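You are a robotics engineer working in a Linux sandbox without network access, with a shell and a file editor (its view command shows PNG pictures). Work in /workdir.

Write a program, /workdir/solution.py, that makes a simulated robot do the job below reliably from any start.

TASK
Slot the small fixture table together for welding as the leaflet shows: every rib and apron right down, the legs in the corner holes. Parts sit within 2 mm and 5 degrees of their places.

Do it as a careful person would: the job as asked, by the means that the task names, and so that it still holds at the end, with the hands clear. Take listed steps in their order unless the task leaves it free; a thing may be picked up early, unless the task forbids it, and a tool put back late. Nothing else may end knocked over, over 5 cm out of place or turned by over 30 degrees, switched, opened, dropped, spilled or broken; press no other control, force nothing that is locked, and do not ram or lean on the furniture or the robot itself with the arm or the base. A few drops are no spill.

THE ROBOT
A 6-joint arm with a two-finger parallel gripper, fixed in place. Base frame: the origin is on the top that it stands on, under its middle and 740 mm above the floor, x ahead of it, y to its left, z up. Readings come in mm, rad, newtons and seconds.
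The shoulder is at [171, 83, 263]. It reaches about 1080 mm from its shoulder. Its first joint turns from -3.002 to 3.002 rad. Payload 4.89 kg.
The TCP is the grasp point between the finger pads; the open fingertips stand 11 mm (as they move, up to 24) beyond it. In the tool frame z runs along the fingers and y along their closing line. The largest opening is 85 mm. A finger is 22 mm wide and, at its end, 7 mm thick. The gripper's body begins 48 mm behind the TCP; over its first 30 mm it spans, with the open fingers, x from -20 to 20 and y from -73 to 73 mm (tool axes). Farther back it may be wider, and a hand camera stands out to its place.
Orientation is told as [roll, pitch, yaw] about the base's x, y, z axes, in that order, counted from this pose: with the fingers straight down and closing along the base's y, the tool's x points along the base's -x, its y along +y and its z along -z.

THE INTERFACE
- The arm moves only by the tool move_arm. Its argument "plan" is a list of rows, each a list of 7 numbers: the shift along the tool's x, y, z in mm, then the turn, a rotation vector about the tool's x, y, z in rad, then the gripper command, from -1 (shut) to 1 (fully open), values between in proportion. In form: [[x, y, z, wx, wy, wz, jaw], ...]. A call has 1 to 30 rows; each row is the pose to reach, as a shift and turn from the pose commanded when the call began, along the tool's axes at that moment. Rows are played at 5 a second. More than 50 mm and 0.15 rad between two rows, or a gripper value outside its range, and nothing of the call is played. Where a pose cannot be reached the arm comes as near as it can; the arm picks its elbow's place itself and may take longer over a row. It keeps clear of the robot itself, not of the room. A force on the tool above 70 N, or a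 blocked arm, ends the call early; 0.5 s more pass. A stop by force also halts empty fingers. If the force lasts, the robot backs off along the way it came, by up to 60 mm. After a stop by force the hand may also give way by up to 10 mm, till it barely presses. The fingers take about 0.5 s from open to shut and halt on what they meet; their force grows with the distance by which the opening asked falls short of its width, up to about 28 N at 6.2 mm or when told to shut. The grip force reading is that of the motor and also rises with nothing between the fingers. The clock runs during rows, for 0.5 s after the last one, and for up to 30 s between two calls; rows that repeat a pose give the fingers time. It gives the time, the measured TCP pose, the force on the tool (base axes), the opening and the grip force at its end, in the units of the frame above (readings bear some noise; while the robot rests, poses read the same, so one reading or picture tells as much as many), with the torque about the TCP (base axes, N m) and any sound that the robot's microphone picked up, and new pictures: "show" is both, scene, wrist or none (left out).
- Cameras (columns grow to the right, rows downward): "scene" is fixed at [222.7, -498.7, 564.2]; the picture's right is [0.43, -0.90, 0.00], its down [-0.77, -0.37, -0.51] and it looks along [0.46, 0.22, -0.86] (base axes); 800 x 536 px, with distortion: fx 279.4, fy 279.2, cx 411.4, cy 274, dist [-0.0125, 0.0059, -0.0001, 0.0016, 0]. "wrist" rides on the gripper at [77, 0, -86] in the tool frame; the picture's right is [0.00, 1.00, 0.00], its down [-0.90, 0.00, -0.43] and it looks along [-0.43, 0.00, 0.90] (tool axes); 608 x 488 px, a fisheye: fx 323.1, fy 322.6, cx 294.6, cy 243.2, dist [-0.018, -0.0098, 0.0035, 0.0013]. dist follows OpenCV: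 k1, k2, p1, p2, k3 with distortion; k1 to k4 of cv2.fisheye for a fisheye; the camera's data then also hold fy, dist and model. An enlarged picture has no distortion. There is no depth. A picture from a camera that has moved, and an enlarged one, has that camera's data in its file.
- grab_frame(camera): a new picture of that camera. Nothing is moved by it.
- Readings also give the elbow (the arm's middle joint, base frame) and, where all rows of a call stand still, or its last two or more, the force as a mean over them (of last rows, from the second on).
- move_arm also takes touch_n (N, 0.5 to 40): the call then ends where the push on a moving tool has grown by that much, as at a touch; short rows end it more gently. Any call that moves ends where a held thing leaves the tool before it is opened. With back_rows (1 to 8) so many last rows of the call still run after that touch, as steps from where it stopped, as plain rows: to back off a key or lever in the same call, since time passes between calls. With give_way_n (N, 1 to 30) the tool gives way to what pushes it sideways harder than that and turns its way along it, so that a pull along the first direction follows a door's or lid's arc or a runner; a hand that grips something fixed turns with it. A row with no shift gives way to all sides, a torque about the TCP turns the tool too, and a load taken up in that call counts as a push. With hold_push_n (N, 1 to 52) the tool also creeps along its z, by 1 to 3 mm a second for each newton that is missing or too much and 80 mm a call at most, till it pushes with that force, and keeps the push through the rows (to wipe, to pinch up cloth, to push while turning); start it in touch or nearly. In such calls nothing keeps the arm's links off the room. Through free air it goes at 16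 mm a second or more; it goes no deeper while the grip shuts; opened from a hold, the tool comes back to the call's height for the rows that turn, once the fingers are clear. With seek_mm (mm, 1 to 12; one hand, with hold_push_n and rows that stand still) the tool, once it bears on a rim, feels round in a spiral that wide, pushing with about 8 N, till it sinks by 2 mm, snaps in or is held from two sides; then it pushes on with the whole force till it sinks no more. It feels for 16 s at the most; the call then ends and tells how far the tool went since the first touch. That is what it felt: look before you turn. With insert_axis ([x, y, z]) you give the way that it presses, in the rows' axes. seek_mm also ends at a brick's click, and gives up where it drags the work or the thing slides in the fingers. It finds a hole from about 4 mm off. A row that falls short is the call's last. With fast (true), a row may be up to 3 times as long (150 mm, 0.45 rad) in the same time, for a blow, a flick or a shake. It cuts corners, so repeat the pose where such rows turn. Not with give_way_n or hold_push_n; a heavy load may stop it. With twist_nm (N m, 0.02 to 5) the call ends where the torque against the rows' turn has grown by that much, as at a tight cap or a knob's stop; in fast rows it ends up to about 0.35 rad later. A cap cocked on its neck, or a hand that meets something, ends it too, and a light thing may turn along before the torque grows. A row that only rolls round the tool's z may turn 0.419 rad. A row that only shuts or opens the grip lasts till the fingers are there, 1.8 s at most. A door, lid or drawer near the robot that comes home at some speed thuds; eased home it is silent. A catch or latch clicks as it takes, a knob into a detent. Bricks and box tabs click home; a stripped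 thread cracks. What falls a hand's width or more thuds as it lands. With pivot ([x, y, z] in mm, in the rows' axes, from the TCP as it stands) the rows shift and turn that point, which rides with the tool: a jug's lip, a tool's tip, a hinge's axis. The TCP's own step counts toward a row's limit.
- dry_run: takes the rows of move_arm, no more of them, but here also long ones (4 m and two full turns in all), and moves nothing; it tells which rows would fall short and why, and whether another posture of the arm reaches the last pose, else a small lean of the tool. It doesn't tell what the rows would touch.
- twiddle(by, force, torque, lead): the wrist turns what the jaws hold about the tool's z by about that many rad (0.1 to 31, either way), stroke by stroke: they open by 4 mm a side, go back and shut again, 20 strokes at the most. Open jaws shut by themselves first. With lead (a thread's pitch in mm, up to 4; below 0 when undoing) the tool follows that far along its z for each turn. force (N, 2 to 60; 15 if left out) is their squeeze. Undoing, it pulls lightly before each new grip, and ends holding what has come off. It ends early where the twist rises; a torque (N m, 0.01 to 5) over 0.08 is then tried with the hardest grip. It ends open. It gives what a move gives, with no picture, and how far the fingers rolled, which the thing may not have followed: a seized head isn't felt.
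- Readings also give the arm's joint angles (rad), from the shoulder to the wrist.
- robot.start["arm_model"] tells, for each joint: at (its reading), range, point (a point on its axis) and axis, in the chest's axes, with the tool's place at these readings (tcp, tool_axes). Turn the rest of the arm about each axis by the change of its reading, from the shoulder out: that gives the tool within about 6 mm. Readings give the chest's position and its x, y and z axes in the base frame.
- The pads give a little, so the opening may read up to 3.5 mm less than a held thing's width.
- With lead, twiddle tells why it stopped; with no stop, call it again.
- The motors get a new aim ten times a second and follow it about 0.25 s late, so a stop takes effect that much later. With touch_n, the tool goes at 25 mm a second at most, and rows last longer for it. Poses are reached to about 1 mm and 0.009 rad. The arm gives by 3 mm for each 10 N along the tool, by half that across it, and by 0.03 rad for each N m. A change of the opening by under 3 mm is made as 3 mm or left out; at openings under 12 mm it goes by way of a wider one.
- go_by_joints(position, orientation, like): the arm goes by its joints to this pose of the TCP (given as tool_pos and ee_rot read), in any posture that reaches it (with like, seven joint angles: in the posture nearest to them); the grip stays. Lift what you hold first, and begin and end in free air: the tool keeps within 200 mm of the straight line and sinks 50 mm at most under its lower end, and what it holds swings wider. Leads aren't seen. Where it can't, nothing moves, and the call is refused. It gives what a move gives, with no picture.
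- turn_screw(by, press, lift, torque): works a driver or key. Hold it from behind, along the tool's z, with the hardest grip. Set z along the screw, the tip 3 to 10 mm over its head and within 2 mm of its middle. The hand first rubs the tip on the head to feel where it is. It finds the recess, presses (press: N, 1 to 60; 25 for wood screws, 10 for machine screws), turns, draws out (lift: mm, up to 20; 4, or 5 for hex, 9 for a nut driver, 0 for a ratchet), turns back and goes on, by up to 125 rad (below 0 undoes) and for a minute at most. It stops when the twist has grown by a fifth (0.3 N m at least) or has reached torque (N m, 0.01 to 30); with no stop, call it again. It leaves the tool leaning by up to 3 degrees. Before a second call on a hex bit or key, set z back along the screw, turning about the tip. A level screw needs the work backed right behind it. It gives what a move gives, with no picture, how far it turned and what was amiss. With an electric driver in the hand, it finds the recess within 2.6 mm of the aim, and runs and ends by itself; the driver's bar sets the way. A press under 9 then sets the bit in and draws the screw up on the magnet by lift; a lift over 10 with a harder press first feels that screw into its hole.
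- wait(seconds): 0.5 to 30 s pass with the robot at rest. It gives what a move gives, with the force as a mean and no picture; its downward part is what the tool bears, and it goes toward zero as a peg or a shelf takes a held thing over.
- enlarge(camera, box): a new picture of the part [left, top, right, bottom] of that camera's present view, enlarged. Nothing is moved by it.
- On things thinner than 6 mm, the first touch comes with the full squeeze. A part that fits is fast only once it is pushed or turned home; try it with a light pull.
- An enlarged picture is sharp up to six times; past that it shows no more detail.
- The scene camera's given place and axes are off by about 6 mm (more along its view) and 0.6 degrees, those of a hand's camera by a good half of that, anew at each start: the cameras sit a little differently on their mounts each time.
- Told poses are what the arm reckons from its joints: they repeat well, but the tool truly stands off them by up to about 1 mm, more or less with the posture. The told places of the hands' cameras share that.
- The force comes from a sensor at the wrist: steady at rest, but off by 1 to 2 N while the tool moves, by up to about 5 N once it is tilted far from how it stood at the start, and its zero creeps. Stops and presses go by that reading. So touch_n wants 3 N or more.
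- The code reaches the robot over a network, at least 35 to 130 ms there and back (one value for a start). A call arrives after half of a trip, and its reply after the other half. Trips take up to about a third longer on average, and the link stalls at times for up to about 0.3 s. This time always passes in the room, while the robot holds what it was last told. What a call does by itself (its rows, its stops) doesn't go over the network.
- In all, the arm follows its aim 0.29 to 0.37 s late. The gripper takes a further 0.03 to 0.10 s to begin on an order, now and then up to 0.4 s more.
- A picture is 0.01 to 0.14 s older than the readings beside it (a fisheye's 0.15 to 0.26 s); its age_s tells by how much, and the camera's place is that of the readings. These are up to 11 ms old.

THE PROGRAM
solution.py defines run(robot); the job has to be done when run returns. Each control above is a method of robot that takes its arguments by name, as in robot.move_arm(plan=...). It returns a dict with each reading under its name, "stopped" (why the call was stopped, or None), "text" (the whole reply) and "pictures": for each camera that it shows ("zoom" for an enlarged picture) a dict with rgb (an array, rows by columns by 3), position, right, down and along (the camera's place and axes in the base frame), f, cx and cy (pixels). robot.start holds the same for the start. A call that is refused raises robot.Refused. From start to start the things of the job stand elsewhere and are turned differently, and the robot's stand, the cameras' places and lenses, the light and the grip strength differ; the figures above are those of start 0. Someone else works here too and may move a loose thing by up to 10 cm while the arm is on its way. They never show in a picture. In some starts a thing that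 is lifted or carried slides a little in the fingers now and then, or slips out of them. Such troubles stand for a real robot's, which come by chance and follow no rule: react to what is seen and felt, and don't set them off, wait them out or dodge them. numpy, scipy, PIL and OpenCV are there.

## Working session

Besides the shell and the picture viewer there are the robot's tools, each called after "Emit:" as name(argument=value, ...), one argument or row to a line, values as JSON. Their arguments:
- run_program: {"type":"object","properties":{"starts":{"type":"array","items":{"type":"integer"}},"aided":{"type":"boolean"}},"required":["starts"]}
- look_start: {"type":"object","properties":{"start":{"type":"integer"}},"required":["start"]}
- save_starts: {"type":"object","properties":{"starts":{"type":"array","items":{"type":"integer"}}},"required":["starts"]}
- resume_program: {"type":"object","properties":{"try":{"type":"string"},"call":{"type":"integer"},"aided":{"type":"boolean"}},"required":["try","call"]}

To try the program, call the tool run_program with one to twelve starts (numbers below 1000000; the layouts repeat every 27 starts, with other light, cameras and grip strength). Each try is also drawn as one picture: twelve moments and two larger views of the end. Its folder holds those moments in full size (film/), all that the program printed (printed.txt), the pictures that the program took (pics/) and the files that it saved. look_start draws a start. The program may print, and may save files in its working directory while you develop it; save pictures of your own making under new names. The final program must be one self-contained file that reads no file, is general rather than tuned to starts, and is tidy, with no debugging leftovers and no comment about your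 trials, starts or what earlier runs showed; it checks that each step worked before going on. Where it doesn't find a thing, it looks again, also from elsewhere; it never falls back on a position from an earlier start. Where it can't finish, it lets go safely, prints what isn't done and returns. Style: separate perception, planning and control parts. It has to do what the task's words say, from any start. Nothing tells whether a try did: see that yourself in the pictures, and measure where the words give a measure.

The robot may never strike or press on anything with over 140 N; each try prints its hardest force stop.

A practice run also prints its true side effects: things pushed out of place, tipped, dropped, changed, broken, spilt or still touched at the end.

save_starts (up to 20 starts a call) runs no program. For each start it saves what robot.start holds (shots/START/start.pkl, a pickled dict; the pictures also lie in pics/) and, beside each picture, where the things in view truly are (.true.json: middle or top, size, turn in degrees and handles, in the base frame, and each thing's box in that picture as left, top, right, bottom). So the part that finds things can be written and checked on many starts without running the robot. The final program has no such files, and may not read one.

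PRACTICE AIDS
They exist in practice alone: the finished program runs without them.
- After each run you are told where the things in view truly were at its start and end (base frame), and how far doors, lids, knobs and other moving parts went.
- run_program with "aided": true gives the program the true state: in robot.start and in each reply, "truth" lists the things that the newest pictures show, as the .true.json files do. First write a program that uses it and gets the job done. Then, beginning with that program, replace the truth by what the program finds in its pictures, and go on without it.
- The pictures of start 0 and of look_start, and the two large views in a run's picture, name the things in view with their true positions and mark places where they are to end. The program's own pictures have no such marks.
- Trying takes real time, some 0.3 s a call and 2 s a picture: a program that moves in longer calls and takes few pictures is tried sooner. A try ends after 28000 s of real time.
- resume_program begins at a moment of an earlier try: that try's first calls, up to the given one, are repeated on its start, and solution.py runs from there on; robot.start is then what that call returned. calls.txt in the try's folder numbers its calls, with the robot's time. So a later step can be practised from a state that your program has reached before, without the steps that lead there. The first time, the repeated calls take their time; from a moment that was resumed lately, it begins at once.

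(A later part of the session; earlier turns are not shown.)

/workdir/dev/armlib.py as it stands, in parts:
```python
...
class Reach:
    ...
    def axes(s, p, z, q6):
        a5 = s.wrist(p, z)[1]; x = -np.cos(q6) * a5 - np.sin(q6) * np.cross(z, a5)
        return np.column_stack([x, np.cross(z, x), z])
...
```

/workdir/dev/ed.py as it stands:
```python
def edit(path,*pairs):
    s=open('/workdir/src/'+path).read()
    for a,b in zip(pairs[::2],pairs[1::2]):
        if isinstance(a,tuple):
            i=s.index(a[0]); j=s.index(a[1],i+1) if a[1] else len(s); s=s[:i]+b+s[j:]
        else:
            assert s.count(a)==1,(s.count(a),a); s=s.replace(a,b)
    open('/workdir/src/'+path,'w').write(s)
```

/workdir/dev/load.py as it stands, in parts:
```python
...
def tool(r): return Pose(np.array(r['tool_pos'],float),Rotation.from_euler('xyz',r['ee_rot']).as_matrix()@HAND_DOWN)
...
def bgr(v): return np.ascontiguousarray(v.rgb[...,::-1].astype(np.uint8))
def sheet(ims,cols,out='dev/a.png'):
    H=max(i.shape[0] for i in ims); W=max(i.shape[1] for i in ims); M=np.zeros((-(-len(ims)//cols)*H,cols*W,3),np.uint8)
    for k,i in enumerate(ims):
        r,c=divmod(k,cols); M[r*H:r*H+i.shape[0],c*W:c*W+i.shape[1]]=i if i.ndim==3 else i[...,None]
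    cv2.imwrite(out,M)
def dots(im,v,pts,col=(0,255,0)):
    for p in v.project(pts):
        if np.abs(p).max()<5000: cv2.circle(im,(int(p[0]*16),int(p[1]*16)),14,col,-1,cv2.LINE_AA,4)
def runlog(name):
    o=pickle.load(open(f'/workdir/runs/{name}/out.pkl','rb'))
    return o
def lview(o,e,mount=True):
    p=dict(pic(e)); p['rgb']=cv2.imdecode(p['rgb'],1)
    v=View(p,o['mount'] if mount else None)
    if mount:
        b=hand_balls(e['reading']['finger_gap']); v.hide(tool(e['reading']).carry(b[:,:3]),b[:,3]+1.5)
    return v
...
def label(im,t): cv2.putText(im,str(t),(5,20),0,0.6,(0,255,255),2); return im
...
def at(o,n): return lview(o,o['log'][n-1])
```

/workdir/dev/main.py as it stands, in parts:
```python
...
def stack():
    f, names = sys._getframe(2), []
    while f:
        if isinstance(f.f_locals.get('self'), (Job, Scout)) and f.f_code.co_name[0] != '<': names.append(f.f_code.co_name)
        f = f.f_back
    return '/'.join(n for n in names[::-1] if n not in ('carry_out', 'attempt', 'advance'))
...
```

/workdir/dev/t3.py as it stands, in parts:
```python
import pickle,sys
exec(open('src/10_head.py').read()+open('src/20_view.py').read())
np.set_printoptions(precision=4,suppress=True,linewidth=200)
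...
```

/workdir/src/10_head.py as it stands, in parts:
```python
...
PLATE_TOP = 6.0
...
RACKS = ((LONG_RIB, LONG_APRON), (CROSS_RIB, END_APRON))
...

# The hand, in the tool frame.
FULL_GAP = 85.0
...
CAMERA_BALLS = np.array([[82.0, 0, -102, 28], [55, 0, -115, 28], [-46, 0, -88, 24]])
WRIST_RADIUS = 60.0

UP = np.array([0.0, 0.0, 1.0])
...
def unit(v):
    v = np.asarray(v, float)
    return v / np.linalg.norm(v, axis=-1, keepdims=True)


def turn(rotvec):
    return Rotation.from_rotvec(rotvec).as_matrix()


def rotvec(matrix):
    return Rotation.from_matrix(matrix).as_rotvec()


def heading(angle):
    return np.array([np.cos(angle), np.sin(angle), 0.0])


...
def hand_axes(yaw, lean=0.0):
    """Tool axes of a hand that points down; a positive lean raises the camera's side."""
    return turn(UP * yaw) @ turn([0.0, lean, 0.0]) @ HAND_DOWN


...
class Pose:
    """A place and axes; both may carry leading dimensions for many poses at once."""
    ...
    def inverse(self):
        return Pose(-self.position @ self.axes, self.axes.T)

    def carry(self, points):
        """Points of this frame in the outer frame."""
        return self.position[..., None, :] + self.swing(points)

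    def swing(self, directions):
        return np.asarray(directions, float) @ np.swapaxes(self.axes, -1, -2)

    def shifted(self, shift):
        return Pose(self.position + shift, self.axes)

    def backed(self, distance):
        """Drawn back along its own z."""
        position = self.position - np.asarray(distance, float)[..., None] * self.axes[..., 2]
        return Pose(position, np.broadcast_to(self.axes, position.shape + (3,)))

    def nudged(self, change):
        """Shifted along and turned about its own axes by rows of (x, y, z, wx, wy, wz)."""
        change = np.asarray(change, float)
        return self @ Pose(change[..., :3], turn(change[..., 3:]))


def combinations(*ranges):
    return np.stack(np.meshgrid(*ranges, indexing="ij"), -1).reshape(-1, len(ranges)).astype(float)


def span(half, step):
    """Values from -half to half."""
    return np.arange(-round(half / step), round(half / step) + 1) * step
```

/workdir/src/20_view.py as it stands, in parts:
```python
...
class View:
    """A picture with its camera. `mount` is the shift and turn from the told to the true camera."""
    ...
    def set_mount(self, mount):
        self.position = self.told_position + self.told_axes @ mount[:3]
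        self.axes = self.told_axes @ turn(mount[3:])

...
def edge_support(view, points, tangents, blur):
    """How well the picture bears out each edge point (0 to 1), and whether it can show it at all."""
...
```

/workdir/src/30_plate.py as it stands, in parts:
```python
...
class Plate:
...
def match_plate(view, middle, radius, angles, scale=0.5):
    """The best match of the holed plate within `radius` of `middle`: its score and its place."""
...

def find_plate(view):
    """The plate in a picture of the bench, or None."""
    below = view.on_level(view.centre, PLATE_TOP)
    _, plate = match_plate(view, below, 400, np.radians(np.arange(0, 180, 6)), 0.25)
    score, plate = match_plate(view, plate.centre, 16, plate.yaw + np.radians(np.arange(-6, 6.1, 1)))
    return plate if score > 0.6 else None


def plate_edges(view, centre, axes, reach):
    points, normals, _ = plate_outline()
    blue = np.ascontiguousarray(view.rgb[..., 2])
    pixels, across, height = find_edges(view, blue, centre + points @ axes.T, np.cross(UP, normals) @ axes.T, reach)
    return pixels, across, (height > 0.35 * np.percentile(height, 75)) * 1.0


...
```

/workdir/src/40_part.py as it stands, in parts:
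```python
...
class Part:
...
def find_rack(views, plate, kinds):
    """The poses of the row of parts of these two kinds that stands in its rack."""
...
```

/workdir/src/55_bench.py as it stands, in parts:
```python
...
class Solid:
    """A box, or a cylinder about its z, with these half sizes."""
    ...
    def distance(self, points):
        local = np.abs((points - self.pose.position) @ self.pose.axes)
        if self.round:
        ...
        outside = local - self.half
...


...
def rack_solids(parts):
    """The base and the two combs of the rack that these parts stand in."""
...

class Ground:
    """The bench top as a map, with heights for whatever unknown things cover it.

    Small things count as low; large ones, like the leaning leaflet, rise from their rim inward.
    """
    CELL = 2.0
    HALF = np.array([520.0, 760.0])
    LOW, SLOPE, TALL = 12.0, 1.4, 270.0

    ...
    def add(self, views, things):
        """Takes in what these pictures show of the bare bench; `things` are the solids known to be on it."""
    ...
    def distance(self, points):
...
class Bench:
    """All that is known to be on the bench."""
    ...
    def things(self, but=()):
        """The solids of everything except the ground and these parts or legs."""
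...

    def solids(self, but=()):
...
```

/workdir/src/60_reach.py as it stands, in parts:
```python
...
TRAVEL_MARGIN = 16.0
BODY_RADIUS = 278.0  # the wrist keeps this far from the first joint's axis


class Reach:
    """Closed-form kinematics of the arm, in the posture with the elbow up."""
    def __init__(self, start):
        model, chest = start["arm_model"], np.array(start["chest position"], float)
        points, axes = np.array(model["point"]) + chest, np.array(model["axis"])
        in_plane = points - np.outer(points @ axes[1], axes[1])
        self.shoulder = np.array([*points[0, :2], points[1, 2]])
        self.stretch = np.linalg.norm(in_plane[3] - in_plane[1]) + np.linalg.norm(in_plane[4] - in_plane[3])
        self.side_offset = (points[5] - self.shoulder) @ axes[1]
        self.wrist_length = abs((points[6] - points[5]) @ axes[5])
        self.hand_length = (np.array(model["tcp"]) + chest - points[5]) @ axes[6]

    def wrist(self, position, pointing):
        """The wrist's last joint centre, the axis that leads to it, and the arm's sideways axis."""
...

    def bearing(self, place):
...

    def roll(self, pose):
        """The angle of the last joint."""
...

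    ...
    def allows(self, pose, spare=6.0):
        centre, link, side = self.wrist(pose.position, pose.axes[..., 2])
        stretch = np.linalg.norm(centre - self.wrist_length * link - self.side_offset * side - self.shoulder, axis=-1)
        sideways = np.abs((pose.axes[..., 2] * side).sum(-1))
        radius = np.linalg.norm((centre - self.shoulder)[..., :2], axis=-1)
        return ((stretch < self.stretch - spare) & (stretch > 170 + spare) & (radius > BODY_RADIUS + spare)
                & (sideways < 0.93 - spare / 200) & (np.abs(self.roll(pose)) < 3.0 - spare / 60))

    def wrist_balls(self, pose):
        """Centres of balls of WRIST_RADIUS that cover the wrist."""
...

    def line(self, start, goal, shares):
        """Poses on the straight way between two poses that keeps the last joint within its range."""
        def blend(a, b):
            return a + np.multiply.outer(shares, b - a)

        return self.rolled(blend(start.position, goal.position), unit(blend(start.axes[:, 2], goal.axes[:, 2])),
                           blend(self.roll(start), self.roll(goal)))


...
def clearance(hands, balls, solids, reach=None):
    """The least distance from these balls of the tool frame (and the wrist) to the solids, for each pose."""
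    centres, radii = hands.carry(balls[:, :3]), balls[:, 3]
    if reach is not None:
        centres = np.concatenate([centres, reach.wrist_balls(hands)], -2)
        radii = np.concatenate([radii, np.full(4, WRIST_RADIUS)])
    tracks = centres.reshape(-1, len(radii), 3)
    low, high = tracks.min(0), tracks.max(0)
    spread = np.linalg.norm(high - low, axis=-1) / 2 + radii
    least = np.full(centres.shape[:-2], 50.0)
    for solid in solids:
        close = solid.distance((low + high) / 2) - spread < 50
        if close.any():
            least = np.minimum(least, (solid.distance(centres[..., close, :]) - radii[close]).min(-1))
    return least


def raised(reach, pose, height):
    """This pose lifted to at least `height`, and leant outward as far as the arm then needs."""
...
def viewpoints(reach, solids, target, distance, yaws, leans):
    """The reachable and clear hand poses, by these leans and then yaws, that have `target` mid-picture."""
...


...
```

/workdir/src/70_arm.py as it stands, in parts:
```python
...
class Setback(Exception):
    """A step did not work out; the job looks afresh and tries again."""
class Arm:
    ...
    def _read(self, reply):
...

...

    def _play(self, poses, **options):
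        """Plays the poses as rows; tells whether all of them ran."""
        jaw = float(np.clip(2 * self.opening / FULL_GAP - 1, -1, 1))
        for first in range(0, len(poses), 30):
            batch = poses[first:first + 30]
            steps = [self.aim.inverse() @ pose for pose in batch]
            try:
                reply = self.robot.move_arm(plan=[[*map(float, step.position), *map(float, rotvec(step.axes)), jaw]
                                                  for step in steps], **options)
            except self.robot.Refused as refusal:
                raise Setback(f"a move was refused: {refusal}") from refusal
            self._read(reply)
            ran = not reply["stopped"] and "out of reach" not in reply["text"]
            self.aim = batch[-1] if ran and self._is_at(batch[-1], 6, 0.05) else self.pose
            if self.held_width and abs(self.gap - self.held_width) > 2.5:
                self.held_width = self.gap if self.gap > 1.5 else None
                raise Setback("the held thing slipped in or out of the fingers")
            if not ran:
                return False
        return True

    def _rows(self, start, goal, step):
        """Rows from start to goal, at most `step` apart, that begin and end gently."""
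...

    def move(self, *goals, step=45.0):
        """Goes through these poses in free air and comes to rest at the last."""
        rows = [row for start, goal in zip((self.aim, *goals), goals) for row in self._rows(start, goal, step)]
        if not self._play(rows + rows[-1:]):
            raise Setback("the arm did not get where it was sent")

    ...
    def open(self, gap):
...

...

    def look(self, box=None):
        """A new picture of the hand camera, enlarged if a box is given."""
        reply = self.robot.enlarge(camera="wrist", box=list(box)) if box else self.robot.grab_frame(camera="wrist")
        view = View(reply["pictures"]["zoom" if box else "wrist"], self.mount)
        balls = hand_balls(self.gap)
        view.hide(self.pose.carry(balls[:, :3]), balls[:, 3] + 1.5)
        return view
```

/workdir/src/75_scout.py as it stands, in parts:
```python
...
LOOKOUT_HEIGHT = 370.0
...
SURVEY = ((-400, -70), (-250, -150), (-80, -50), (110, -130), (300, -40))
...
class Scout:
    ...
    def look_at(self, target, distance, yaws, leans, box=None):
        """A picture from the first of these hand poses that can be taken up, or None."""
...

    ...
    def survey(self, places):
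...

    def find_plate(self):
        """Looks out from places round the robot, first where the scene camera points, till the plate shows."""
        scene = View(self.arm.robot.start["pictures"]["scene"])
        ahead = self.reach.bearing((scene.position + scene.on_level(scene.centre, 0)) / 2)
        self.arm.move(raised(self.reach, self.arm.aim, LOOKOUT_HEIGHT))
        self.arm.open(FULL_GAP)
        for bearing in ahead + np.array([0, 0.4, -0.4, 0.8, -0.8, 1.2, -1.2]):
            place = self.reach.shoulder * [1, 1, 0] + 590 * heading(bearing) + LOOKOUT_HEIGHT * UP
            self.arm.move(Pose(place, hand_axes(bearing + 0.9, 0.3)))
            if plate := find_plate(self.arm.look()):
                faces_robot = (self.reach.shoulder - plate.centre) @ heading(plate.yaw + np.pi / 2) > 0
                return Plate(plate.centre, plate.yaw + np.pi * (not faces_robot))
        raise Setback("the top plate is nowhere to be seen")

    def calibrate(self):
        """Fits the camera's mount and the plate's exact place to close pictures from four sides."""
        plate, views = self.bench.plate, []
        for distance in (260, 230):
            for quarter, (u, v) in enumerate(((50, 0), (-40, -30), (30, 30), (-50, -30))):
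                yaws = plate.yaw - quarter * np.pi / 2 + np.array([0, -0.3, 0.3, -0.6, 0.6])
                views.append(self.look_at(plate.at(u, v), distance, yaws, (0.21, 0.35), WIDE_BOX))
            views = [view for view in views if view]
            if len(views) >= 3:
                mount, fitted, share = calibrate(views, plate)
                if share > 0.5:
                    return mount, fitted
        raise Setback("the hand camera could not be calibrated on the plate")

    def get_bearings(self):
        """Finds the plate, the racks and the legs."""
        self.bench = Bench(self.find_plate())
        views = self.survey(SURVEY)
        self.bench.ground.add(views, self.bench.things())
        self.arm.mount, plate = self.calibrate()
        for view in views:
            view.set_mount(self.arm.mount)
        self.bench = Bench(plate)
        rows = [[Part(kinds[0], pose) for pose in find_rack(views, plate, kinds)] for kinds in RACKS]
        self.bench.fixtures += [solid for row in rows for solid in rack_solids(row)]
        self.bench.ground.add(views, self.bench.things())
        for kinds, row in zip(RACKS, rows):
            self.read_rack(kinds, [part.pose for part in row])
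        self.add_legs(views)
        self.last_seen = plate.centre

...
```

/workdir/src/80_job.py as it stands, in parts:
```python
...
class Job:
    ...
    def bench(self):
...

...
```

Emit:
run_program(
  starts=[31,35,0],
  aided=true,
)

```text
start 31: the program ran to its end; ended at 2 s after 35 calls; force stops 0; side effects: none; picture: runs/015_start31/film.png
truly, at the start (base frame, mm): long rib middle [354.0, -810.0, 27.0], turned 90.0 degrees; long apron middle [318.0, -810.0, 27.0], turned 90.0 degrees; long apron middle [282.0, -810.0, 27.0], turned 90.0 degrees; long rib middle [246.0, -810.0, 27.0], turned 90.0 degrees; cross rib middle [330.0, -282.0, 27.0], turned -180.0 degrees; end apron middle [330.0, -246.0, 27.0], turned -180.0 degrees; cross rib middle [330.0, -210.0, 27.0], turned -180.0 degrees; cross rib middle [330.0, -174.0, 27.0], turned -180.0 degrees; end apron middle [330.0, -138.0, 27.0], turned -180.0 degrees; table leg middle [411.0, -949.0, 41.0], turned 96.0 degrees; table leg middle [408.0, -838.0, 41.0], turned 21.0 degrees; table leg middle [466.0, -672.0, 41.0], turned 153.0 degrees; fixture table leaflet middle [41.0, -507.0, 133.0], turned 86.0 degrees
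truly, at the end (base frame, mm): long rib middle [354.0, -810.0, 27.0], turned 90.0 degrees; long apron middle [318.0, -810.0, 27.0], turned 90.0 degrees; long apron middle [282.0, -810.0, 27.0], turned 90.0 degrees; long rib middle [246.0, -810.0, 27.0], turned 90.0 degrees; cross rib middle [330.0, -282.0, 27.0], turned -180.0 degrees; end apron middle [330.0, -246.0, 27.0], turned -180.0 degrees; cross rib middle [330.0, -210.0, 27.0], turned -180.0 degrees; cross rib middle [330.0, -174.0, 27.0], turned -180.0 degrees; end apron middle [330.0, -138.0, 27.0], turned -180.0 degrees; table leg middle [411.0, -949.0, 41.0], turned 96.0 degrees; table leg middle [408.0, -838.0, 41.0], turned 21.0 degrees; table leg middle [466.0, -672.0, 41.0], turned 153.0 degrees; fixture table leaflet middle [41.0, -507.0, 133.0], turned 86.0 degrees
; short by 19.0 mm and 0.0 rad; no clear posture reaches the last pose from here; it does with the tool turned by [0.0, 0.524, 0.0] rad about the base axes)", 'would fall short': "row 2, 3, 4, 5, 6 (row 2: the arm would meet the robot's body; short by 19.0 mm and 0.0 rad; no clear posture reaches the last pose from here; it does with the tool turned by [0.0, 0.524, 0.0] rad about the base axes)", 'truth': [{'name': 'long rib', 'centre': [354.0, -810.0, 27.0], 'size': [220.0, 4.0, 46.0], 'yaw': 90.0, 'tilt': 0, 'foot_top_z': [5.0, 50.0]}, {'name': 'long apron', 'centre': [318.0, -810.0, 27.0], 'size': [220.0, 4.0, 46.0], 'yaw': 90.0, 'tilt': 0, 'foot_top_z': [5.0, 50.0]}, {'name': 'long apron', 'centre': [282.0, -810.0, 27.0], 'size': [220.0, 4.0, 46.0], 'yaw': 90.0, 'tilt': 0, 'foot_top_z': [5.0, 50.0]}, {'name': 'long rib', 'centre': [246.0, -810.0, 27.0], 'size': [220.0, 4.0, 46.0], 'yaw': 90.0, 'tilt': 0, 'foot_top_z': [5.0, 50.0]},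 {'name': 'cross rib', 'centre': [330.0, -282.0, 27.0], 'size': [170.0, 4.0, 46.0], 'yaw': -180.0, 'tilt': 0, 'foot_top_z': [5.0, 50.0]}, {'name': 'end apron', 'centre': [330.0, -246.0, 27.0], 'size': [170.0, 4.0, 46.0], 'yaw': -180.0, 'tilt': 0, 'foot_top_z': [5.0, 50.0]}, {'name': 'cross rib', 'centre': [330.0, -210.0, 27.0], 'size': [170.0, 4.0, 46.0], 'yaw': -180.0, 'tilt': 0, 'foot_top_z': [5.0, 50.0]}, {'name': 'cross rib', 'centre': [330.0, -174.0, 27.0], 'size': [170.0, 4.0, 46.0], 'yaw': -180.0, 'tilt': 0, 'foot_top_z': [5.0, 50.0]}, {'name': 'end apron', 'centre': [330.0, -138.0, 27.0], 'size': [170.0, 4.0, 46.0], 'yaw': -180.0, 'tilt': 0, 'foot_top_z': [5.0, 50.0]}, {'name': 'table leg', 'centre': [411.0, -949.0, 41.0], 'size': [25.0, 25.0, 82.0], 'yaw': 96.0, 'tilt': 0, 'foot_top_z': [0.0, 82.0]}, {'name': 'table leg', 'centre': [408.0, -838.0, 41.0], 'size': [25.0, 25.0, 82.0], 'yaw': 21.0, 'tilt': 0, 'foot_top_z': [0.0, 82.0]}, {'name': 'table leg', 'centre': [466.0, -672.0, 41.0], 'size': [25.0, 25.0, 82.0], 'yaw': 153.0, 'tilt': 0, 'foot_top_z': [0.0, 82.0]}, {'name': 'fixture table leaflet', 'centre': [41.0, -507.0, 133.0], 'size': [420.0, 193.0, 265.0], 'yaw': 86.0, 'tilt': 0, 'foot_top_z': [0.0, 265.0]}]}
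would fall short: row 10, 11, 12, 13, 14, 15, 16, 17, 18, 19, 20, 21, 22, 23, 24, 25, 26, 27, 28, 29 (row 10: the arm would meet the robot's body; short by 12.0 mm and 0.035 rad; no clear posture reaches the last pose from here; it does with the tool turned by [0.471, -0.227, 0.0] rad about the base axes)

start 35: the program ran to its end; ended at 2 s after 35 calls; force stops 0; side effects: none; picture: runs/015_start35/film.png
truly, at the start (base frame, mm): long rib middle [354.0, -810.0, 27.0], turned 90.0 degrees; long apron middle [318.0, -810.0, 27.0], turned 90.0 degrees; long apron middle [282.0, -810.0, 27.0], turned 90.0 degrees; long rib middle [246.0, -810.0, 27.0], turned 90.0 degrees; cross rib middle [330.0, -282.0, 27.0], turned -180.0 degrees; end apron middle [330.0, -246.0, 27.0], turned -180.0 degrees; cross rib middle [330.0, -210.0, 27.0], turned -180.0 degrees; cross rib middle [330.0, -174.0, 27.0], turned -180.0 degrees; end apron middle [330.0, -138.0, 27.0], turned -180.0 degrees; table leg middle [440.0, -885.0, 46.0], turned 90.0 degrees; table leg middle [504.0, -868.0, 41.0], turned -146.0 degrees; table leg middle [405.0, -775.0, 41.0], turned -145.0 degrees; table leg middle [462.0, -580.0, 41.0], turned 57.0 degrees; fixture table leaflet middle [20.0, -591.0, 133.0], turned 105.0 degrees
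truly, at the end (base frame, mm): long rib middle [354.0, -810.0, 27.0], turned 90.0 degrees; long apron middle [318.0, -810.0, 27.0], turned 90.0 degrees; long apron middle [282.0, -810.0, 27.0], turned 90.0 degrees; long rib middle [246.0, -810.0, 27.0], turned 90.0 degrees; cross rib middle [330.0, -282.0, 27.0], turned -180.0 degrees; end apron middle [330.0, -246.0, 27.0], turned -180.0 degrees; cross rib middle [330.0, -210.0, 27.0], turned -180.0 degrees; cross rib middle [330.0, -174.0, 27.0], turned -180.0 degrees; end apron middle [330.0, -138.0, 27.0], turned -180.0 degrees; table leg middle [440.0, -885.0, 46.0], turned 90.0 degrees; table leg middle [504.0, -868.0, 41.0], turned -146.0 degrees; table leg middle [405.0, -775.0, 41.0], turned -145.0 degrees; table leg middle [462.0, -580.0, 41.0], turned 57.0 degrees; fixture table leaflet middle [20.0, -591.0, 133.0], turned 105.0 degrees
cam [397. 496. 566.] q [-1.721, 0.202, 0.0, 1.862, 2.065, 1.571, -1.721] [ 112.7 -544.8  251.6]
{'stopped': None, 'text': 'every row is in reach', 'every row is in reach': '', 'truth': [{'name': 'long rib', 'centre': [354.0, -810.0, 27.0], 'size': [220.0, 4.0, 46.0], 'yaw': 90.0, 'tilt': 0, 'foot_top_z': [5.0, 50.0]}, {'name': 'long apron', 'centre': [318.0, -810.0, 27.0], 'size': [220.0, 4.0, 46.0], 'yaw': 90.0, 'tilt': 0, 'foot_top_z': [5.0, 50.0]}, {'name': 'long apron', 'centre': [282.0, -810.0, 27.0], 'size': [220.0, 4.0, 46.0], 'yaw': 90.0, 'tilt': 0, 'foot_top_z': [5.0, 50.0]}, {'name': 'long rib', 'centre': [246.0, -810.0, 27.0], 'size': [220.0, 4.0, 46.0], 'yaw': 90.0, 'tilt': 0, 'foot_top_z': [5.0, 50.0]}, {'name': 'cross rib', 'centre': [330.0, -282.0, 27.0], 'size': [170.0, 4.0, 46.0], 'yaw': -180.0, 'tilt': 0, 'foot_top_z': [5.0, 50.0]}, {'name': 'end apron',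 'centre': [330.0, -246.0, 27.0], 'size': [170.0, 4.0, 46.0], 'yaw': -180.0, 'tilt': 0, 'foot_top_z': [5.0, 50.0]}, {'name': 'cross rib', 'centre': [330.0, -210.0, 27.0], 'size': [170.0, 4.0, 46.0], 'yaw': -180.0, 'tilt': 0, 'foot_top_z': [5.0, 50.0]}, {'name': 'cross rib', 'centre': [330.0, -174.0, 27.0], 'size': [170.0, 4.0, 46.0], 'yaw': -180.0, 'tilt': 0, 'foot_top_z': [5.0, 50.0]}, {'name': 'end apron', 'centre': [330.0, -138.0, 27.0], 'size': [170.0, 4.0, 46.0], 'yaw': -180.0, 'tilt': 0, 'foot_top_z': [5.0, 50.0]}, {'name': 'table leg', 'centre': [440.0, -885.0, 46.0], 'size': [25.0, 25.0, 82.0], 'yaw': 90.0, 'tilt': 0, 'foot_top_z': [6.0, 87.0]}, {'name': 'table leg', 'centre': [504.0, -868.0, 41.0], 'size': [25.0, 25.0, 82.0], 'yaw': -146.0, 'tilt': 0, 'foot_top_z': [0.0, 82.0]}, {'name': 'table leg', 'centre': [405.0, -775.0, 41.0], 'size': [25.0, 25.0, 82.0], 'yaw': -145.0, 'tilt': 0, 'foot_top_z': [0.0, 82.0]}, {'name': 'table leg', 'centre': [462.0, -580.0, 41.0], 'size': [25.0, 25.0, 82.0], 'yaw': 57.0, 'tilt': 0, 'foot_top_z': [0.0, 82.0]}, {'name': 'fixture table leaflet', 'centre': [20.0, -591.0, 133.0], 'size': [420.0, 193.0, 265.0], 'yaw': 105.0, 'tilt': 0, 'foot_top_z': [0.0, 265.0]}]}
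would fall short: row 10, 11, 12, 13, 14, 15, 16, 17, 18, 19, 20, 21, 22, 23, 24, 25, 26, 27, 28, 29 (row 10: the arm would meet the robot's body; short by 12.0 mm and 0.035 rad; no clear posture reaches the last pose from here; it does with the tool turned by [0.471, -0.227, 0.0] rad about the base axes)

start 0: the program ran to its end; ended at 2 s after 35 calls; force stops 0; side effects: none; picture: runs/015_start0/film.png
truly, at the start (base frame, mm): long rib middle [354.0, -710.0, 27.0], turned 90.0 degrees; long apron middle [318.0, -710.0, 27.0], turned 90.0 degrees; long apron middle [282.0, -710.0, 27.0], turned 90.0 degrees; long rib middle [246.0, -710.0, 27.0], turned 90.0 degrees; cross rib middle [330.0, -182.0, 27.0], turned 180.0 degrees; end apron middle [330.0, -146.0, 27.0], turned 180.0 degrees; cross rib middle [330.0, -110.0, 27.0], turned 180.0 degrees; cross rib middle [330.0, -74.0, 27.0], turned 180.0 degrees; end apron middle [330.0, -38.0, 27.0], turned 180.0 degrees; table leg middle [493.0, -833.0, 41.0], turned 165.0 degrees; table leg middle [440.0, -735.0, 46.0], turned 90.0 degrees; table leg middle [392.0, -692.0, 41.0], turned 143.0 degrees; table leg middle [508.0, -610.0, 41.0], turned -175.0 degrees
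truly, at the end (base frame, mm): long rib middle [354.0, -710.0, 27.0], turned 90.0 degrees; long apron middle [318.0, -710.0, 27.0], turned 90.0 degrees; long apron middle [282.0, -710.0, 27.0], turned 90.0 degrees; long rib middle [246.0, -710.0, 27.0], turned 90.0 degrees; cross rib middle [330.0, -182.0, 27.0], turned 180.0 degrees; end apron middle [330.0, -146.0, 27.0], turned 180.0 degrees; cross rib middle [330.0, -110.0, 27.0], turned 180.0 degrees; cross rib middle [330.0, -74.0, 27.0], turned 180.0 degrees; end apron middle [330.0, -38.0, 27.0], turned 180.0 degrees; table leg middle [493.0, -833.0, 41.0], turned 165.0 degrees; table leg middle [440.0, -735.0, 46.0], turned 90.0 degrees; table leg middle [392.0, -692.0, 41.0], turned 143.0 degrees; table leg middle [508.0, -610.0, 41.0], turned -175.0 degrees
cam [ 223. -499.  564.] q [-0.93, 0.187, 0.0, 1.724, 1.911, 1.571, -0.929] [ 495.1 -359.6  307.2]
{'stopped': None, 'text': 'every row is in reach', 'every row is in reach': '', 'truth': [{'name': 'long rib', 'centre': [354.0, -710.0, 27.0], 'size': [220.0, 4.0, 46.0], 'yaw': 90.0, 'tilt': 0, 'foot_top_z': [5.0, 50.0]}, {'name': 'long apron', 'centre': [318.0, -710.0, 27.0], 'size': [220.0, 4.0, 46.0], 'yaw': 90.0, 'tilt': 0, 'foot_top_z': [5.0, 50.0]}, {'name': 'long apron', 'centre': [282.0, -710.0, 27.0], 'size': [220.0, 4.0, 46.0], 'yaw': 90.0, 'tilt': 0, 'foot_top_z': [5.0, 50.0]}, {'name': 'long rib', 'centre': [246.0, -710.0, 27.0], 'size': [220.0, 4.0, 46.0], 'yaw': 90.0, 'tilt': 0, 'foot_top_z': [5.0, 50.0]}, {'name': 'cross rib', 'centre': [330.0, -182.0, 27.0], 'size': [170.0, 4.0, 46.0], 'yaw': 180.0, 'tilt': 0, 'foot_top_z': [5.0, 50.0]}, {'name': 'end apron', 'centre': [330.0, -146.0, 27.0], 'size': [170.0, 4.0, 46.0], 'yaw': 180.0, 'tilt':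 0, 'foot_top_z': [5.0, 50.0]}, {'name': 'cross rib', 'centre': [330.0, -110.0, 27.0], 'size': [170.0, 4.0, 46.0], 'yaw': 180.0, 'tilt': 0, 'foot_top_z': [5.0, 50.0]}, {'name': 'cross rib', 'centre': [330.0, -74.0, 27.0], 'size': [170.0, 4.0, 46.0], 'yaw': 180.0, 'tilt': 0, 'foot_top_z': [5.0, 50.0]}, {'name': 'end apron', 'centre': [330.0, -38.0, 27.0], 'size': [170.0, 4.0, 46.0], 'yaw': 180.0, 'tilt': 0, 'foot_top_z': [5.0, 50.0]}, {'name': 'table leg', 'centre': [493.0, -833.0, 41.0], 'size': [25.0, 25.0, 82.0], 'yaw': 165.0, 'tilt': 0, 'foot_top_z': [0.0, 82.0]}, {'name': 'table leg', 'centre': [440.0, -735.0, 46.0], 'size': [25.0, 25.0, 82.0], 'yaw': 90.0, 'tilt': 0, 'foot_top_z': [6.0, 87.0]}, {'name': 'table leg', 'centre': [392.0, -692.0, 41.0], 'size': [25.0, 25.0, 82.0], 'yaw': 143.0, 'tilt': 0, 'foot_top_z': [0.0, 82.0]}, {'name': 'table leg', 'centre': [508.0, -610.0, 41.0], 'size': [25.0, 25.0, 82.0], 'yaw': -175.0, 'tilt': 0, 'foot_top_z': [0.0, 82.0]}]}
would fall short: row 10, 11, 12, 13, 14, 15, 16, 17, 18, 19, 20, 21, 22, 23, 24, 25, 26, 27, 28, 29 (row 10: the arm would meet the robot's body; short by 11.0 mm and 0.035 rad; no clear posture reaches the last pose from here; it does with the tool turned by [0.471, -0.227, 0.0] rad about the base axes)
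```

```bash
cd /workdir; cat > dev/t33.py <<'E'
import pickle,re,numpy as np
for s in (31,35,0):
    out=pickle.load(open(f'runs/015_start{s}/out.pkl','rb')); print(s)
    line={}
    for z,rad,bs,t in out:
        m=re.search(r'short: row ([\d, ]+)',t)
        if t.startswith('REF'): x='REF'
        elif not m: x='ok'
        else:
            r=[int(k) for k in m.group(1).split(',')]; x=('%.2f'%bs[r[0]-4] if r[0]>3 else 'pre%d'%r[0])+('B' if 'body' in t else '?')+'(%d)'%len(r)
        line.setdefault(z,[]).append(f'{rad}:{x}' if bs[1]<bs[0] else '/'+x+' ')
    for z in line: print('  z',z,''.join(line[z]))
E
python dev/t33.py
```

```text
31
  z 100 330:-1.50B(20)/ok 420:-1.65B(17)/ok 520:-1.65B(17)/ok 620:-1.75B(15)/ok 720:-1.90B(12)/ok 820:ok/ok 
  z 240 330:-1.50B(20)/ok 420:-1.60B(18)/ok 520:-1.75B(15)/ok 620:-1.70B(16)/ok 720:-1.80B(14)/ok 820:-2.05B(9)/ok 
  z 370 330:-1.50B(20)/ok 420:-1.60B(18)/ok 520:-1.75B(15)/ok 620:-1.70B(16)/ok 720:-1.80B(14)/ok 
35
  z 100 330:-1.50B(20)/ok 420:-1.65B(17)/ok 520:-1.65B(17)/ok 620:-1.75B(15)/ok 720:-1.90B(12)/ok 820:ok/ok 
  z 240 330:-1.50B(20)/ok 420:-1.60B(18)/ok 520:-1.75B(15)/ok 620:-1.70B(16)/ok 720:-1.80B(14)/ok 820:-2.10B(8)/ok 
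  z 370 330:-1.50B(20)/ok 420:-1.60B(18)/ok 520:-1.75B(15)/ok 620:-1.70B(16)/ok 720:-1.80B(14)/ok 
0
  z 100 330:-1.50B(20)/ok 420:-1.65B(17)/ok 520:-1.65B(17)/ok 620:-1.80B(14)/ok 720:-1.90B(12)/ok 820:ok/ok 
  z 240 330:-1.50B(20)/ok 420:-1.60B(18)/ok 520:-1.75B(15)/ok 620:-1.70B(16)/ok 720:-1.80B(14)/ok 820:-2.05B(9)/ok 
  z 370 330:-1.50B(20)/ok 420:-1.60B(18)/ok 520:-1.75B(15)/ok 620:-1.70B(16)/ok 720:-1.80B(14)/ok 
```

```bash
cd /workdir; cat > dev/t34.py <<'E'
exec(open('dev/load.py').read())
ims=[]
for nm in ('014_start37','013_start28'):
    o=runlog(nm); E=[e for e in o['log'] if e['tag'].startswith('get_bearings/survey') and e['call']=='grab_frame'][:5]
    t=[t for e in E for t in e['truth'] if 'leaflet' in t['name']][0]; print(t)
    P=Pose(np.array([*t['centre'][:2],0.]),turn(UP*np.radians(t['yaw']-90)))
    for e in E[1:4]:
        v=lview(o,e); im=bgr(v)
        c=np.array([[96.5,-210,0],[96.5,210,0],[96.5-134,210,265],[96.5-134,-210,265]])
        dots(im,v,P.carry(np.concatenate([np.linspace(a,b,25) for a,b in zip(c,np.roll(c,1,0))])))
        ims.append(im[:,50:560])
sheet(ims,3)
E
python dev/t34.py
```

```text
{'name': 'fixture table leaflet', 'centre': [86.0, -587.0, 133.0], 'size': [420.0, 193.0, 265.0], 'yaw': 99.0, 'tilt': 0, 'foot_top_z': [0.0, 265.0]}
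{'name': 'fixture table leaflet', 'centre': [27.0, -444.0, 133.0], 'size': [420.0, 193.0, 265.0], 'yaw': 79.0, 'tilt': 0, 'foot_top_z': [0.0, 265.0]}
```

View /workdir/dev/a.png

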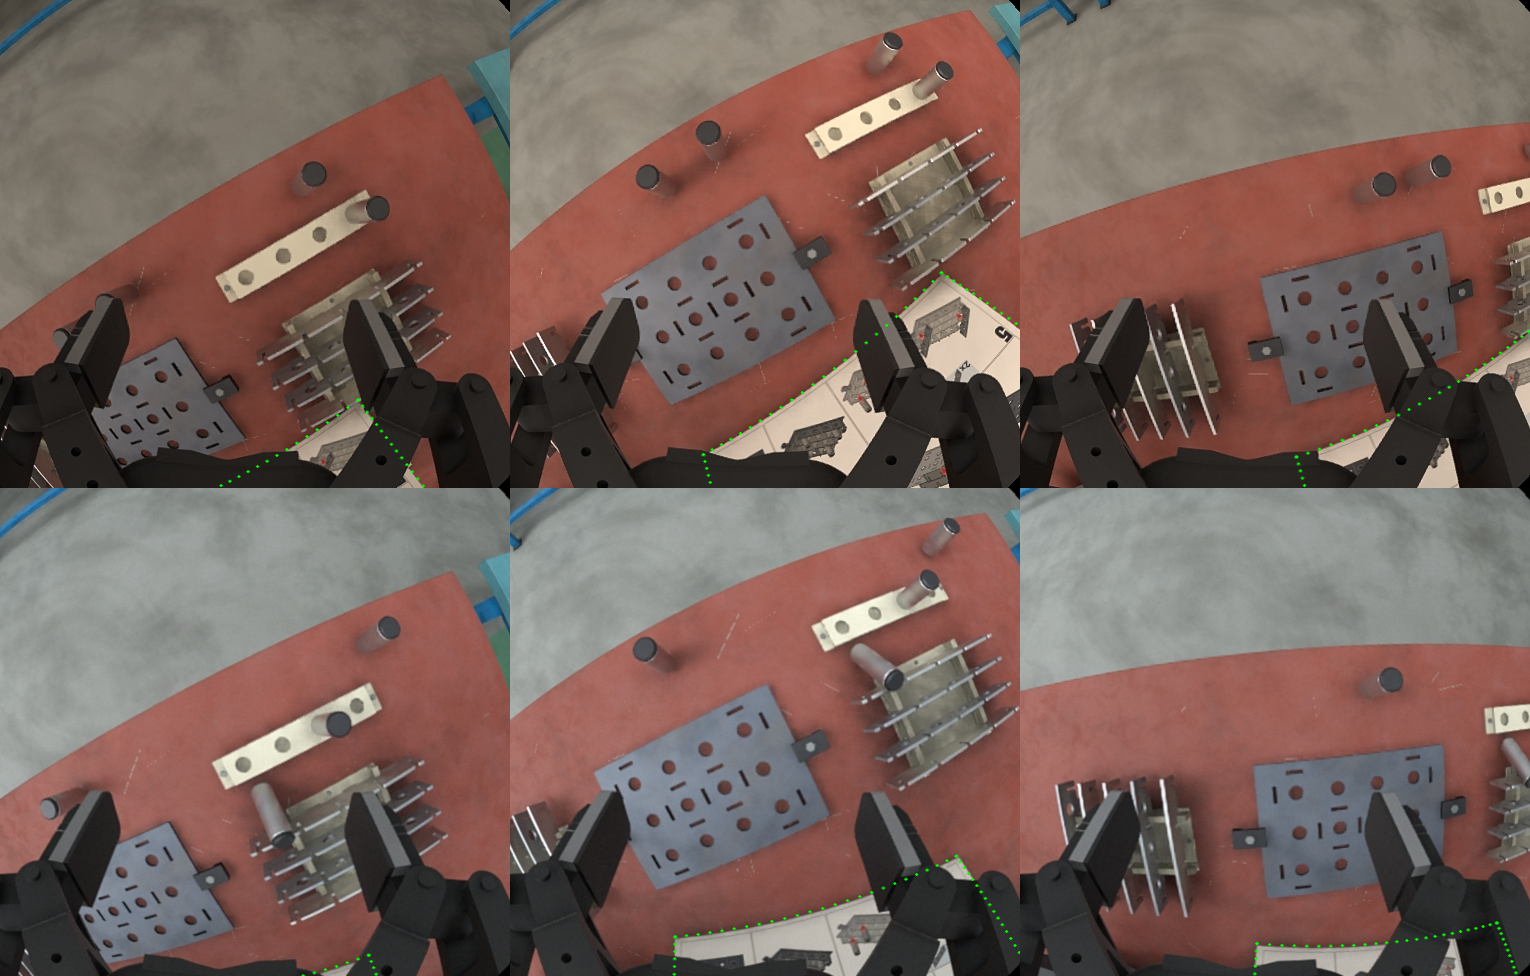

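```bash
cd /workdir; cat > dev/e1.py <<'E'
exec(open('dev/ed.py').read())
edit('10_head.py','# The hand, in the tool frame.','''# The leaflet leans back on its stand.
LEAFLET_SIZE = (420.0, 297.0)
LEAFLET_LEAN = 0.468

# The hand, in the tool frame.''','WRIST_RADIUS = 60.0','ARM_RADIUS = 60.0')
edit('30_plate.py',('def find_plate(view):','def plate_edges'),'''def find_plate(view, middle, radius):
    """The plate within `radius` of `middle`, or None."""
    _, plate = match_plate(view, middle, radius, np.radians(np.arange(0, 180, 6)), 0.25)
    score, plate = match_plate(view, plate.centre, 16, plate.yaw + np.radians(np.arange(-6, 6.1, 1)))
    return plate if score > 0.6 else None


''')
edit('55_bench.py','class Ground:','''def find_leaflet(views, plate):
    """The leaflet behind the plate as a list of one solid, or of none."""
    width, height = LEAFLET_SIZE
    face = Pose(np.zeros(3), turn([-LEAFLET_LEAN, 0, 0]))
    corners = face.carry(np.array([[-0.5, 0, 0], [0.5, 0, 0], [0.5, 0, 1], [-0.5, 0, 1]]) * [width, 0, height])
    sides = np.roll(corners, -1, 0) - corners
    points = np.concatenate([corners + share * sides for share in np.linspace(0.05, 0.95, 10)])
    tangents = np.tile(unit(sides), (10, 1))
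    foot = Pose(plate.at(0, 230, -PLATE_TOP), turn(UP * plate.yaw))
    for blur, *ranges in ((5, span(200, 10), span(140, 7), span(0.4, 0.04)), (2, span(12, 3), span(9, 3), span(0.04, 0.01))):
        feet = foot.nudged(combinations(ranges[0], ranges[1], [0], [0], [0], ranges[2]))
        found = [edge_support(view, feet.carry(points), feet.swing(tangents), blur) for view in views]
        support, seen = np.sum(found, (0, 3), float)
        scores = support / np.maximum(seen, len(points))
        foot = feet[np.argmax(scores)]
    return [Solid((foot @ face).backed(-height / 2), (width / 2, 4, height / 2))] * int(scores.max() > 0.4)


class Ground:''')
edit('60_reach.py','BODY_RADIUS = 278.0  # the wrist keeps this far from the first joint\'s axis','''BODY_RADIUS = 278.0  # the wrist keeps this far from the first joint's axis
MAST_BEARING = -1.8  # turned farther than this, the arm meets the robot's mast''',
'''        self.stretch = np.linalg.norm(in_plane[3] - in_plane[1]) + np.linalg.norm(in_plane[4] - in_plane[3])
''','''        self.upper_arm, self.forearm = np.linalg.norm(in_plane[[3, 4]] - in_plane[[1, 3]], axis=1)
''',
('        return ((stretch < self.stretch','    def line('),'''        return ((stretch < self.upper_arm + self.forearm - spare) & (stretch > 170 + spare)
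                & (radius > BODY_RADIUS + spare) & (np.arctan2(-side[..., 0], side[..., 1]) > MAST_BEARING)
                & (sideways < 0.93 - spare / 200) & (np.abs(self.roll(pose)) < 3.0 - spare / 60))

    def arm_balls(self, pose):
        """Centres of balls of ARM_RADIUS that cover the wrist and the forearm."""
        centre, link, side = self.wrist(pose.position, pose.axes[..., 2])
        second = centre - self.wrist_length * link
        first = second - self.side_offset * side
        stretch = np.linalg.norm(first - self.shoulder, axis=-1, keepdims=True)
        outward = (first - self.shoulder) / stretch
        out = (stretch ** 2 + self.upper_arm ** 2 - self.forearm ** 2) / (2 * stretch)
        up = np.sqrt(np.maximum(self.upper_arm ** 2 - out ** 2, 0))
        elbow = self.shoulder + out * outward + up * np.cross(outward, side)
        forearm = [first + share * (elbow - first) for share in np.linspace(0, 1, 7)]
        return np.stack([centre, second, (first + second) / 2, *forearm], -2)

''',
'(and the wrist)','(and the arm)',
'''        centres = np.concatenate([centres, reach.wrist_balls(hands)], -2)
        radii = np.concatenate([radii, np.full(4, WRIST_RADIUS)])''','''        arm = reach.arm_balls(hands)
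        centres = np.concatenate([centres, arm], -2)
        radii = np.concatenate([radii, np.full(arm.shape[-2], ARM_RADIUS)])''')
edit('70_arm.py',
('    def _play(','            self._read(reply)'),'''    def _plan(self, poses):
        jaw = float(np.clip(2 * self.opening / FULL_GAP - 1, -1, 1))
        steps = [self.aim.inverse() @ pose for pose in poses]
        return [[*map(float, step.position), *map(float, rotvec(step.axes)), jaw] for step in steps]

    def _play(self, poses, **options):
        """Plays the poses as rows; tells whether all of them ran."""
        for first in range(0, len(poses), 30):
            batch = poses[first:first + 30]
            try:
                reply = self.robot.move_arm(plan=self._plan(batch), **options)
            except self.robot.Refused as refusal:
                raise Setback(f"a move was refused: {refusal}") from refusal
''',
'    def move(self, *goals','''    def can_go(self, goal):
        """Whether the arm could go straight to this pose without meeting the robot itself."""
        return "fall short" not in self.robot.dry_run(plan=self._plan(self._rows(self.aim, goal, 45.0)[:30]))["text"]

    def move(self, *goals''',
'    def look(self, box=None):','''    def look_at_scene(self):
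        return View(self.robot.grab_frame(camera="scene")["pictures"]["scene"])

    def look(self, box=None):''')
edit('75_scout.py',('    def find_plate(self):','    def calibrate(self)'),'''    def rise(self, towards):
        """Lifts the hand over everything, as steeply as the arm can on its way towards this place."""
        start = self.arm.aim
        goals = [raised(self.reach, start.shifted(share * (towards - start.position) * [1, 1, 0]), LOOKOUT_HEIGHT)
                 for share in (0, 0.1, 0.2, 0.3, 0.45, 0.6)]
        self.arm.move(next(filter(self.arm.can_go, goals), goals[-1]))
        self.arm.open(FULL_GAP)

    def find_plate(self):
        """Finds the plate with the scene camera, or else from lookouts on an arc round the robot."""
        axis, start = self.reach.shoulder * [1, 1, 0], self.reach.bearing(self.arm.aim.position)
        plate = find_plate(self.arm.look_at_scene(), axis, 900)
        bearings = iter(np.arange(max(start - 0.4, MAST_BEARING + 0.5), 1.5, 0.4))
        self.rise(plate.centre if plate else axis + 600 * heading(start + 0.6))
        while not plate:
            if (bearing := next(bearings, None)) is None:
                raise Setback("the top plate is nowhere to be seen")
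            self.arm.move(Pose(axis + 590 * heading(bearing) + LOOKOUT_HEIGHT * UP, hand_axes(bearing + 0.9, 0.3)))
            plate = find_plate(self.arm.look(), self.arm.pose.position, 400)
        return self.facing_robot(plate)

    def facing_robot(self, plate):
        """The plate, counted so that its v points to the robot's side."""
        away = (self.reach.shoulder - plate.centre) @ heading(plate.yaw + np.pi / 2) < 0
        return Plate(plate.centre, plate.yaw + np.pi * away)

    def face_leaflet(self):
        """A picture of the plate and the leaflet behind it; puts the plate's place right."""
        plate = self.bench.plate
        yaws = plate.yaw + np.pi / 2 + np.array([0, 0.3, -0.3, 0.6, -0.6])
        view = self.look_at(plate.at(0, 120), 460, yaws, (0.0, 0.1, -0.1, 0.2))
        if not (plate := view and find_plate(view, plate.centre, 120)):
            raise Setback("the hand camera does not show the top plate")
        self.bench = Bench(self.facing_robot(plate))
        return view

''',
('        views = self.survey(SURVEY)\n        self.bench.ground.add(views, self.bench.things())\n        self.arm.mount','        self.bench.ground.add(views, self.bench.things())\n        for kinds'),
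'''        views = [self.face_leaflet(), *self.survey(SURVEY)]
        leaflet = find_leaflet(views, self.bench.plate)
        self.bench.fixtures += leaflet
        self.bench.ground.add(views, self.bench.things())
        self.arm.mount, plate = self.calibrate()
        for view in views:
            view.set_mount(self.arm.mount)
        self.bench = Bench(plate)
        rows = [[Part(kinds[0], pose) for pose in find_rack(views, plate, kinds)] for kinds in RACKS]
        self.bench.fixtures += leaflet + [solid for row in rows for solid in rack_solids(row)]
''')
E
python dev/e1.py; cat > dev/t35.py <<'E'
exec(open('dev/load.py').read())
o=runlog('014_start37'); st=pickle.load(open('shots/10/start.pkl','rb')); R=Reach(st)
t=[t for e in o['log'] for t in e.get('truth',[]) if 'leaflet' in t['name']][0]
foot=Pose(np.array([*t['centre'][:2],0.]),turn(UP*np.radians(t['yaw']))).nudged([0,-96.5,0,0,0,0])
S=Solid((foot@Pose(np.zeros(3),turn([-LEAFLET_LEAN,0,0]))).backed(-148.5),(210,4,148.5))
for n in (29,31,33):
    r=o['log'][n-1]['reading']; b=R.arm_balls(tool(r)); print(b[-1],r['elbow'],(S.distance(b)-60).round())
for s in range(30):
    st=pickle.load(open(f'shots/{s}/start.pkl','rb')); R=Reach(st); 
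    import json
    c=[(330,-400),(330,-450),(330,-500),(280,-500),(280,-550)][s%5]; plate=Plate(np.array([*c,6.]),np.pi/2)
    h=viewpoints(R,Bench(plate).solids(),plate.at(0,120),460,plate.yaw+np.pi/2+np.array([0,.3,-.3,.6,-.6]),(0,.1,-.1,.2))
    if s<5: print(len(h.position),h.position[0],R.roll(h[0]))
E
python dev/t35.py
```

```text
[ 197.7465 -380.9877  392.027 ] [204.1, -377.9, 391.9] [369. 342. 284. 225. 213. 202. 190. 179. 168. 156.]
[  47.4434 -397.7294  412.6823] [53.9, -398.1, 412.0] [67. 41. -3.  9. 17. 27. 40. 55. 71. 88.]
[  67.8851 -383.2416  446.9099] [75.0, -382.9, 447.1] [ 94.  84.  29.   3.  23.  43.  64.  84. 105. 126.]
20 [ 330.8  -400.    335.38] 1.884634787660465
20 [ 330.8  -450.    335.38] 1.8547256049097813
20 [ 330.8  -500.    335.38] 1.829206821119713
20 [ 280.8  -500.    335.38] 1.7391619012277426
20 [ 280.8  -550.    335.38] 1.724594865536689
```

```bash
cd /workdir; python - <<'E'
exec(open('dev/ed.py').read())
edit('60_reach.py','(first + second) / 2, *forearm]','(first + second) / 2, first - 25 * side, *forearm]')
edit('55_bench.py','(width / 2, 4, height / 2))]','(width / 2 + 8, 8, height / 2 + 8))]')
E
cat > dev/t36.py <<'E'
exec(open('dev/load.py').read())
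ims=[]
for s in (34,38,41,44,46):
    o=runlog(f'014_start{s}'); E=[e for e in o['log'] if 'search_part' in e['tag'] and e['call']=='enlarge'][-3:]
    for e in E[:2]: ims.append(label(cv2.resize(bgr(lview(o,e)),(400,400)),f"{s} {e['n']}"))
sheet(ims,4)
E
python dev/t36.py; for s in 34 38 41 44 46; do echo == $s; grep -A9 -m1 DROP runs/014_start$s/trace.txt | cut -c1-170; done
```

```text
== 34
 100   250 DROP advance_part/slot_in 7 22
 101   254 SETBACK the held thing slipped in or out of the fingers [ 359.3 -624.   109.1]
 112   279 find_stray_part (P[ 422.6 -763.1    8.6], 0.57) [5.7s]
 118   299 find_stray_part (P[ 337.5 -693.3   63.4], 0.94) [5.5s]
 120   310 fit_seated_part long rib d[-0.01 -0.22 -0.6 ] r[-1. -0. -1.] 0.96 [0.1s]
 122   312 fit_seated_part long rib d[ 0.17 -0.16 -0.28] r[-1.  8.  2.] 0.82 [0.1s]
 122   312 plan_part_move Move(cost 0.00 w4 final True P[ 406.3 -450.4   46. ]) [0.1s]
 129   330 fit_held_part long apron d[0.78 1.16 0.  ] r[ 0.  2. -2.] 0.95 [0.3s]
 131   334 lower -0.41 [0.0s]
 136   344 fit_seated_part long apron d[ 0.53  0.28 -0.29] r[ 2.  2. -0.] 0.97 [0.1s]
== 38
  70   169 DROP advance_part/slot_in 11 22
  71   174 SETBACK the held thing slipped in or out of the fingers [ 291.2 -469.1  108.7]
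  82   200 find_stray_part (P[ 275.6 -543.3   55.3], 0.89) [3.7s]
  88   219 find_stray_part (P[ 275.6 -543.4   54.8], 0.92) [4.2s]
  90   226 fit_seated_part long rib d[-0.04 -0.34 -0.3 ] r[-2.  1. -0.] 0.77 [0.1s]
  90   226 plan_part_move Move(cost 0.00 w4 final True P[ 304.2 -401.1   46. ]) [0.1s]
  96   240 DROP advance_part/slot_in 8 11
  98   244 fit_held_part long rib d[ -4.55   0.82 -27.42] r[-0.  0. -1.] 0.75 [0.2s]
 102   266 SEEK advance_part/slot_in/lower None
 102   266 lower 1.39 [0.0s]
== 41
  54   154 DROP advance_part/slot_in 2 21
  55   158 SETBACK the held thing slipped in or out of the fingers [ 352.7 -781.2  119. ]
  64   180 surest_leg P[ 396.8 -882.6   80.8] -> None None [1.1s]
  68   189 surest_leg P[ 386.  -750.5   81.6] -> None None [1.1s]
  74   202 find_legs ((P[ 473.1 -885.9   23.5], 0.65), (P[ 336.3 -758.9   10.9], 0.43), (P[ 276.  -710.6  130. ], 0.41), (P[ 338.1 -855.5   12.5], 0.40), (P[ 271.6 -793.4
  78   213 surest_leg P[ 473.1 -885.9   23.5] -> None None [1.2s]
  82   223 surest_leg P[ 276.  -710.6  130. ] -> None None [1.0s]
  86   232 surest_leg P[ 338.1 -855.5   12.5] -> None None [1.2s]
  90   242 surest_leg P[ 271.6 -793.4  106.1] -> None None [1.0s]
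  94   251 surest_leg P[ 324.9 -849.1   83.7] -> None None [1.1s]
== 44
  92   237 DROP advance_part/slot_in 6 26
  93   241 SETBACK the held thing slipped in or out of the fingers [ 335.2 -649.1  138.7]
 104   267 find_stray_part (P[ 281.8 -686.5   38. ], 0.94) [5.8s]
 110   287 find_stray_part (P[ 281.7 -686.4   38.3], 0.89) [5.5s]
 112   298 fit_seated_part long rib d[ 0.04 -0.2  -0.58] r[-1.  0. -1.] 0.95 [0.1s]
 114   300 fit_seated_part long rib d[ 0.38 -0.29 -0.06] r[-2.  4.  1.] 0.81 [0.1s]
 114   300 plan_part_move None [0.9s]
 114   300 choose_edge ([ 548.74 -111.54    0.  ], [1. 0. 0.]) [0.1s]
 116   306 fit_bench_edge None [0.0s]
 116   306 plan_part_move None [0.9s]
== 46
  62   164 DROP advance_part/slot_in 2 20
  63   167 SETBACK the held thing slipped in or out of the fingers [ 304.9 -817.    80.3]
  74   193 find_stray_part (P[ 305.1 -856.2   50.3], 0.80) [3.9s]
  74   193 plan_part_move Move(cost 0.11 w4 final True P[ 305.8 -550.4   46. ]) [0.1s]
  79   208 DROP advance_part/slot_in 5 19
  80   212 SETBACK the held thing slipped in or out of the fingers [ 305.2 -734.5   78.8]
  91   238 find_stray_part (P[ 410.  -863.4   11.1], 0.44) [4.2s]
  97   256 find_stray_part (P[ 372.3 -863.4    9.2], 0.51) [4.0s]
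 103   269 find_stray_part (P[ 372.1 -863.2    8.7], 0.43) [4.1s]
 109   288 find_stray_part (P[ 372.3 -864.2    8.7], 0.46) [4.0s]
```

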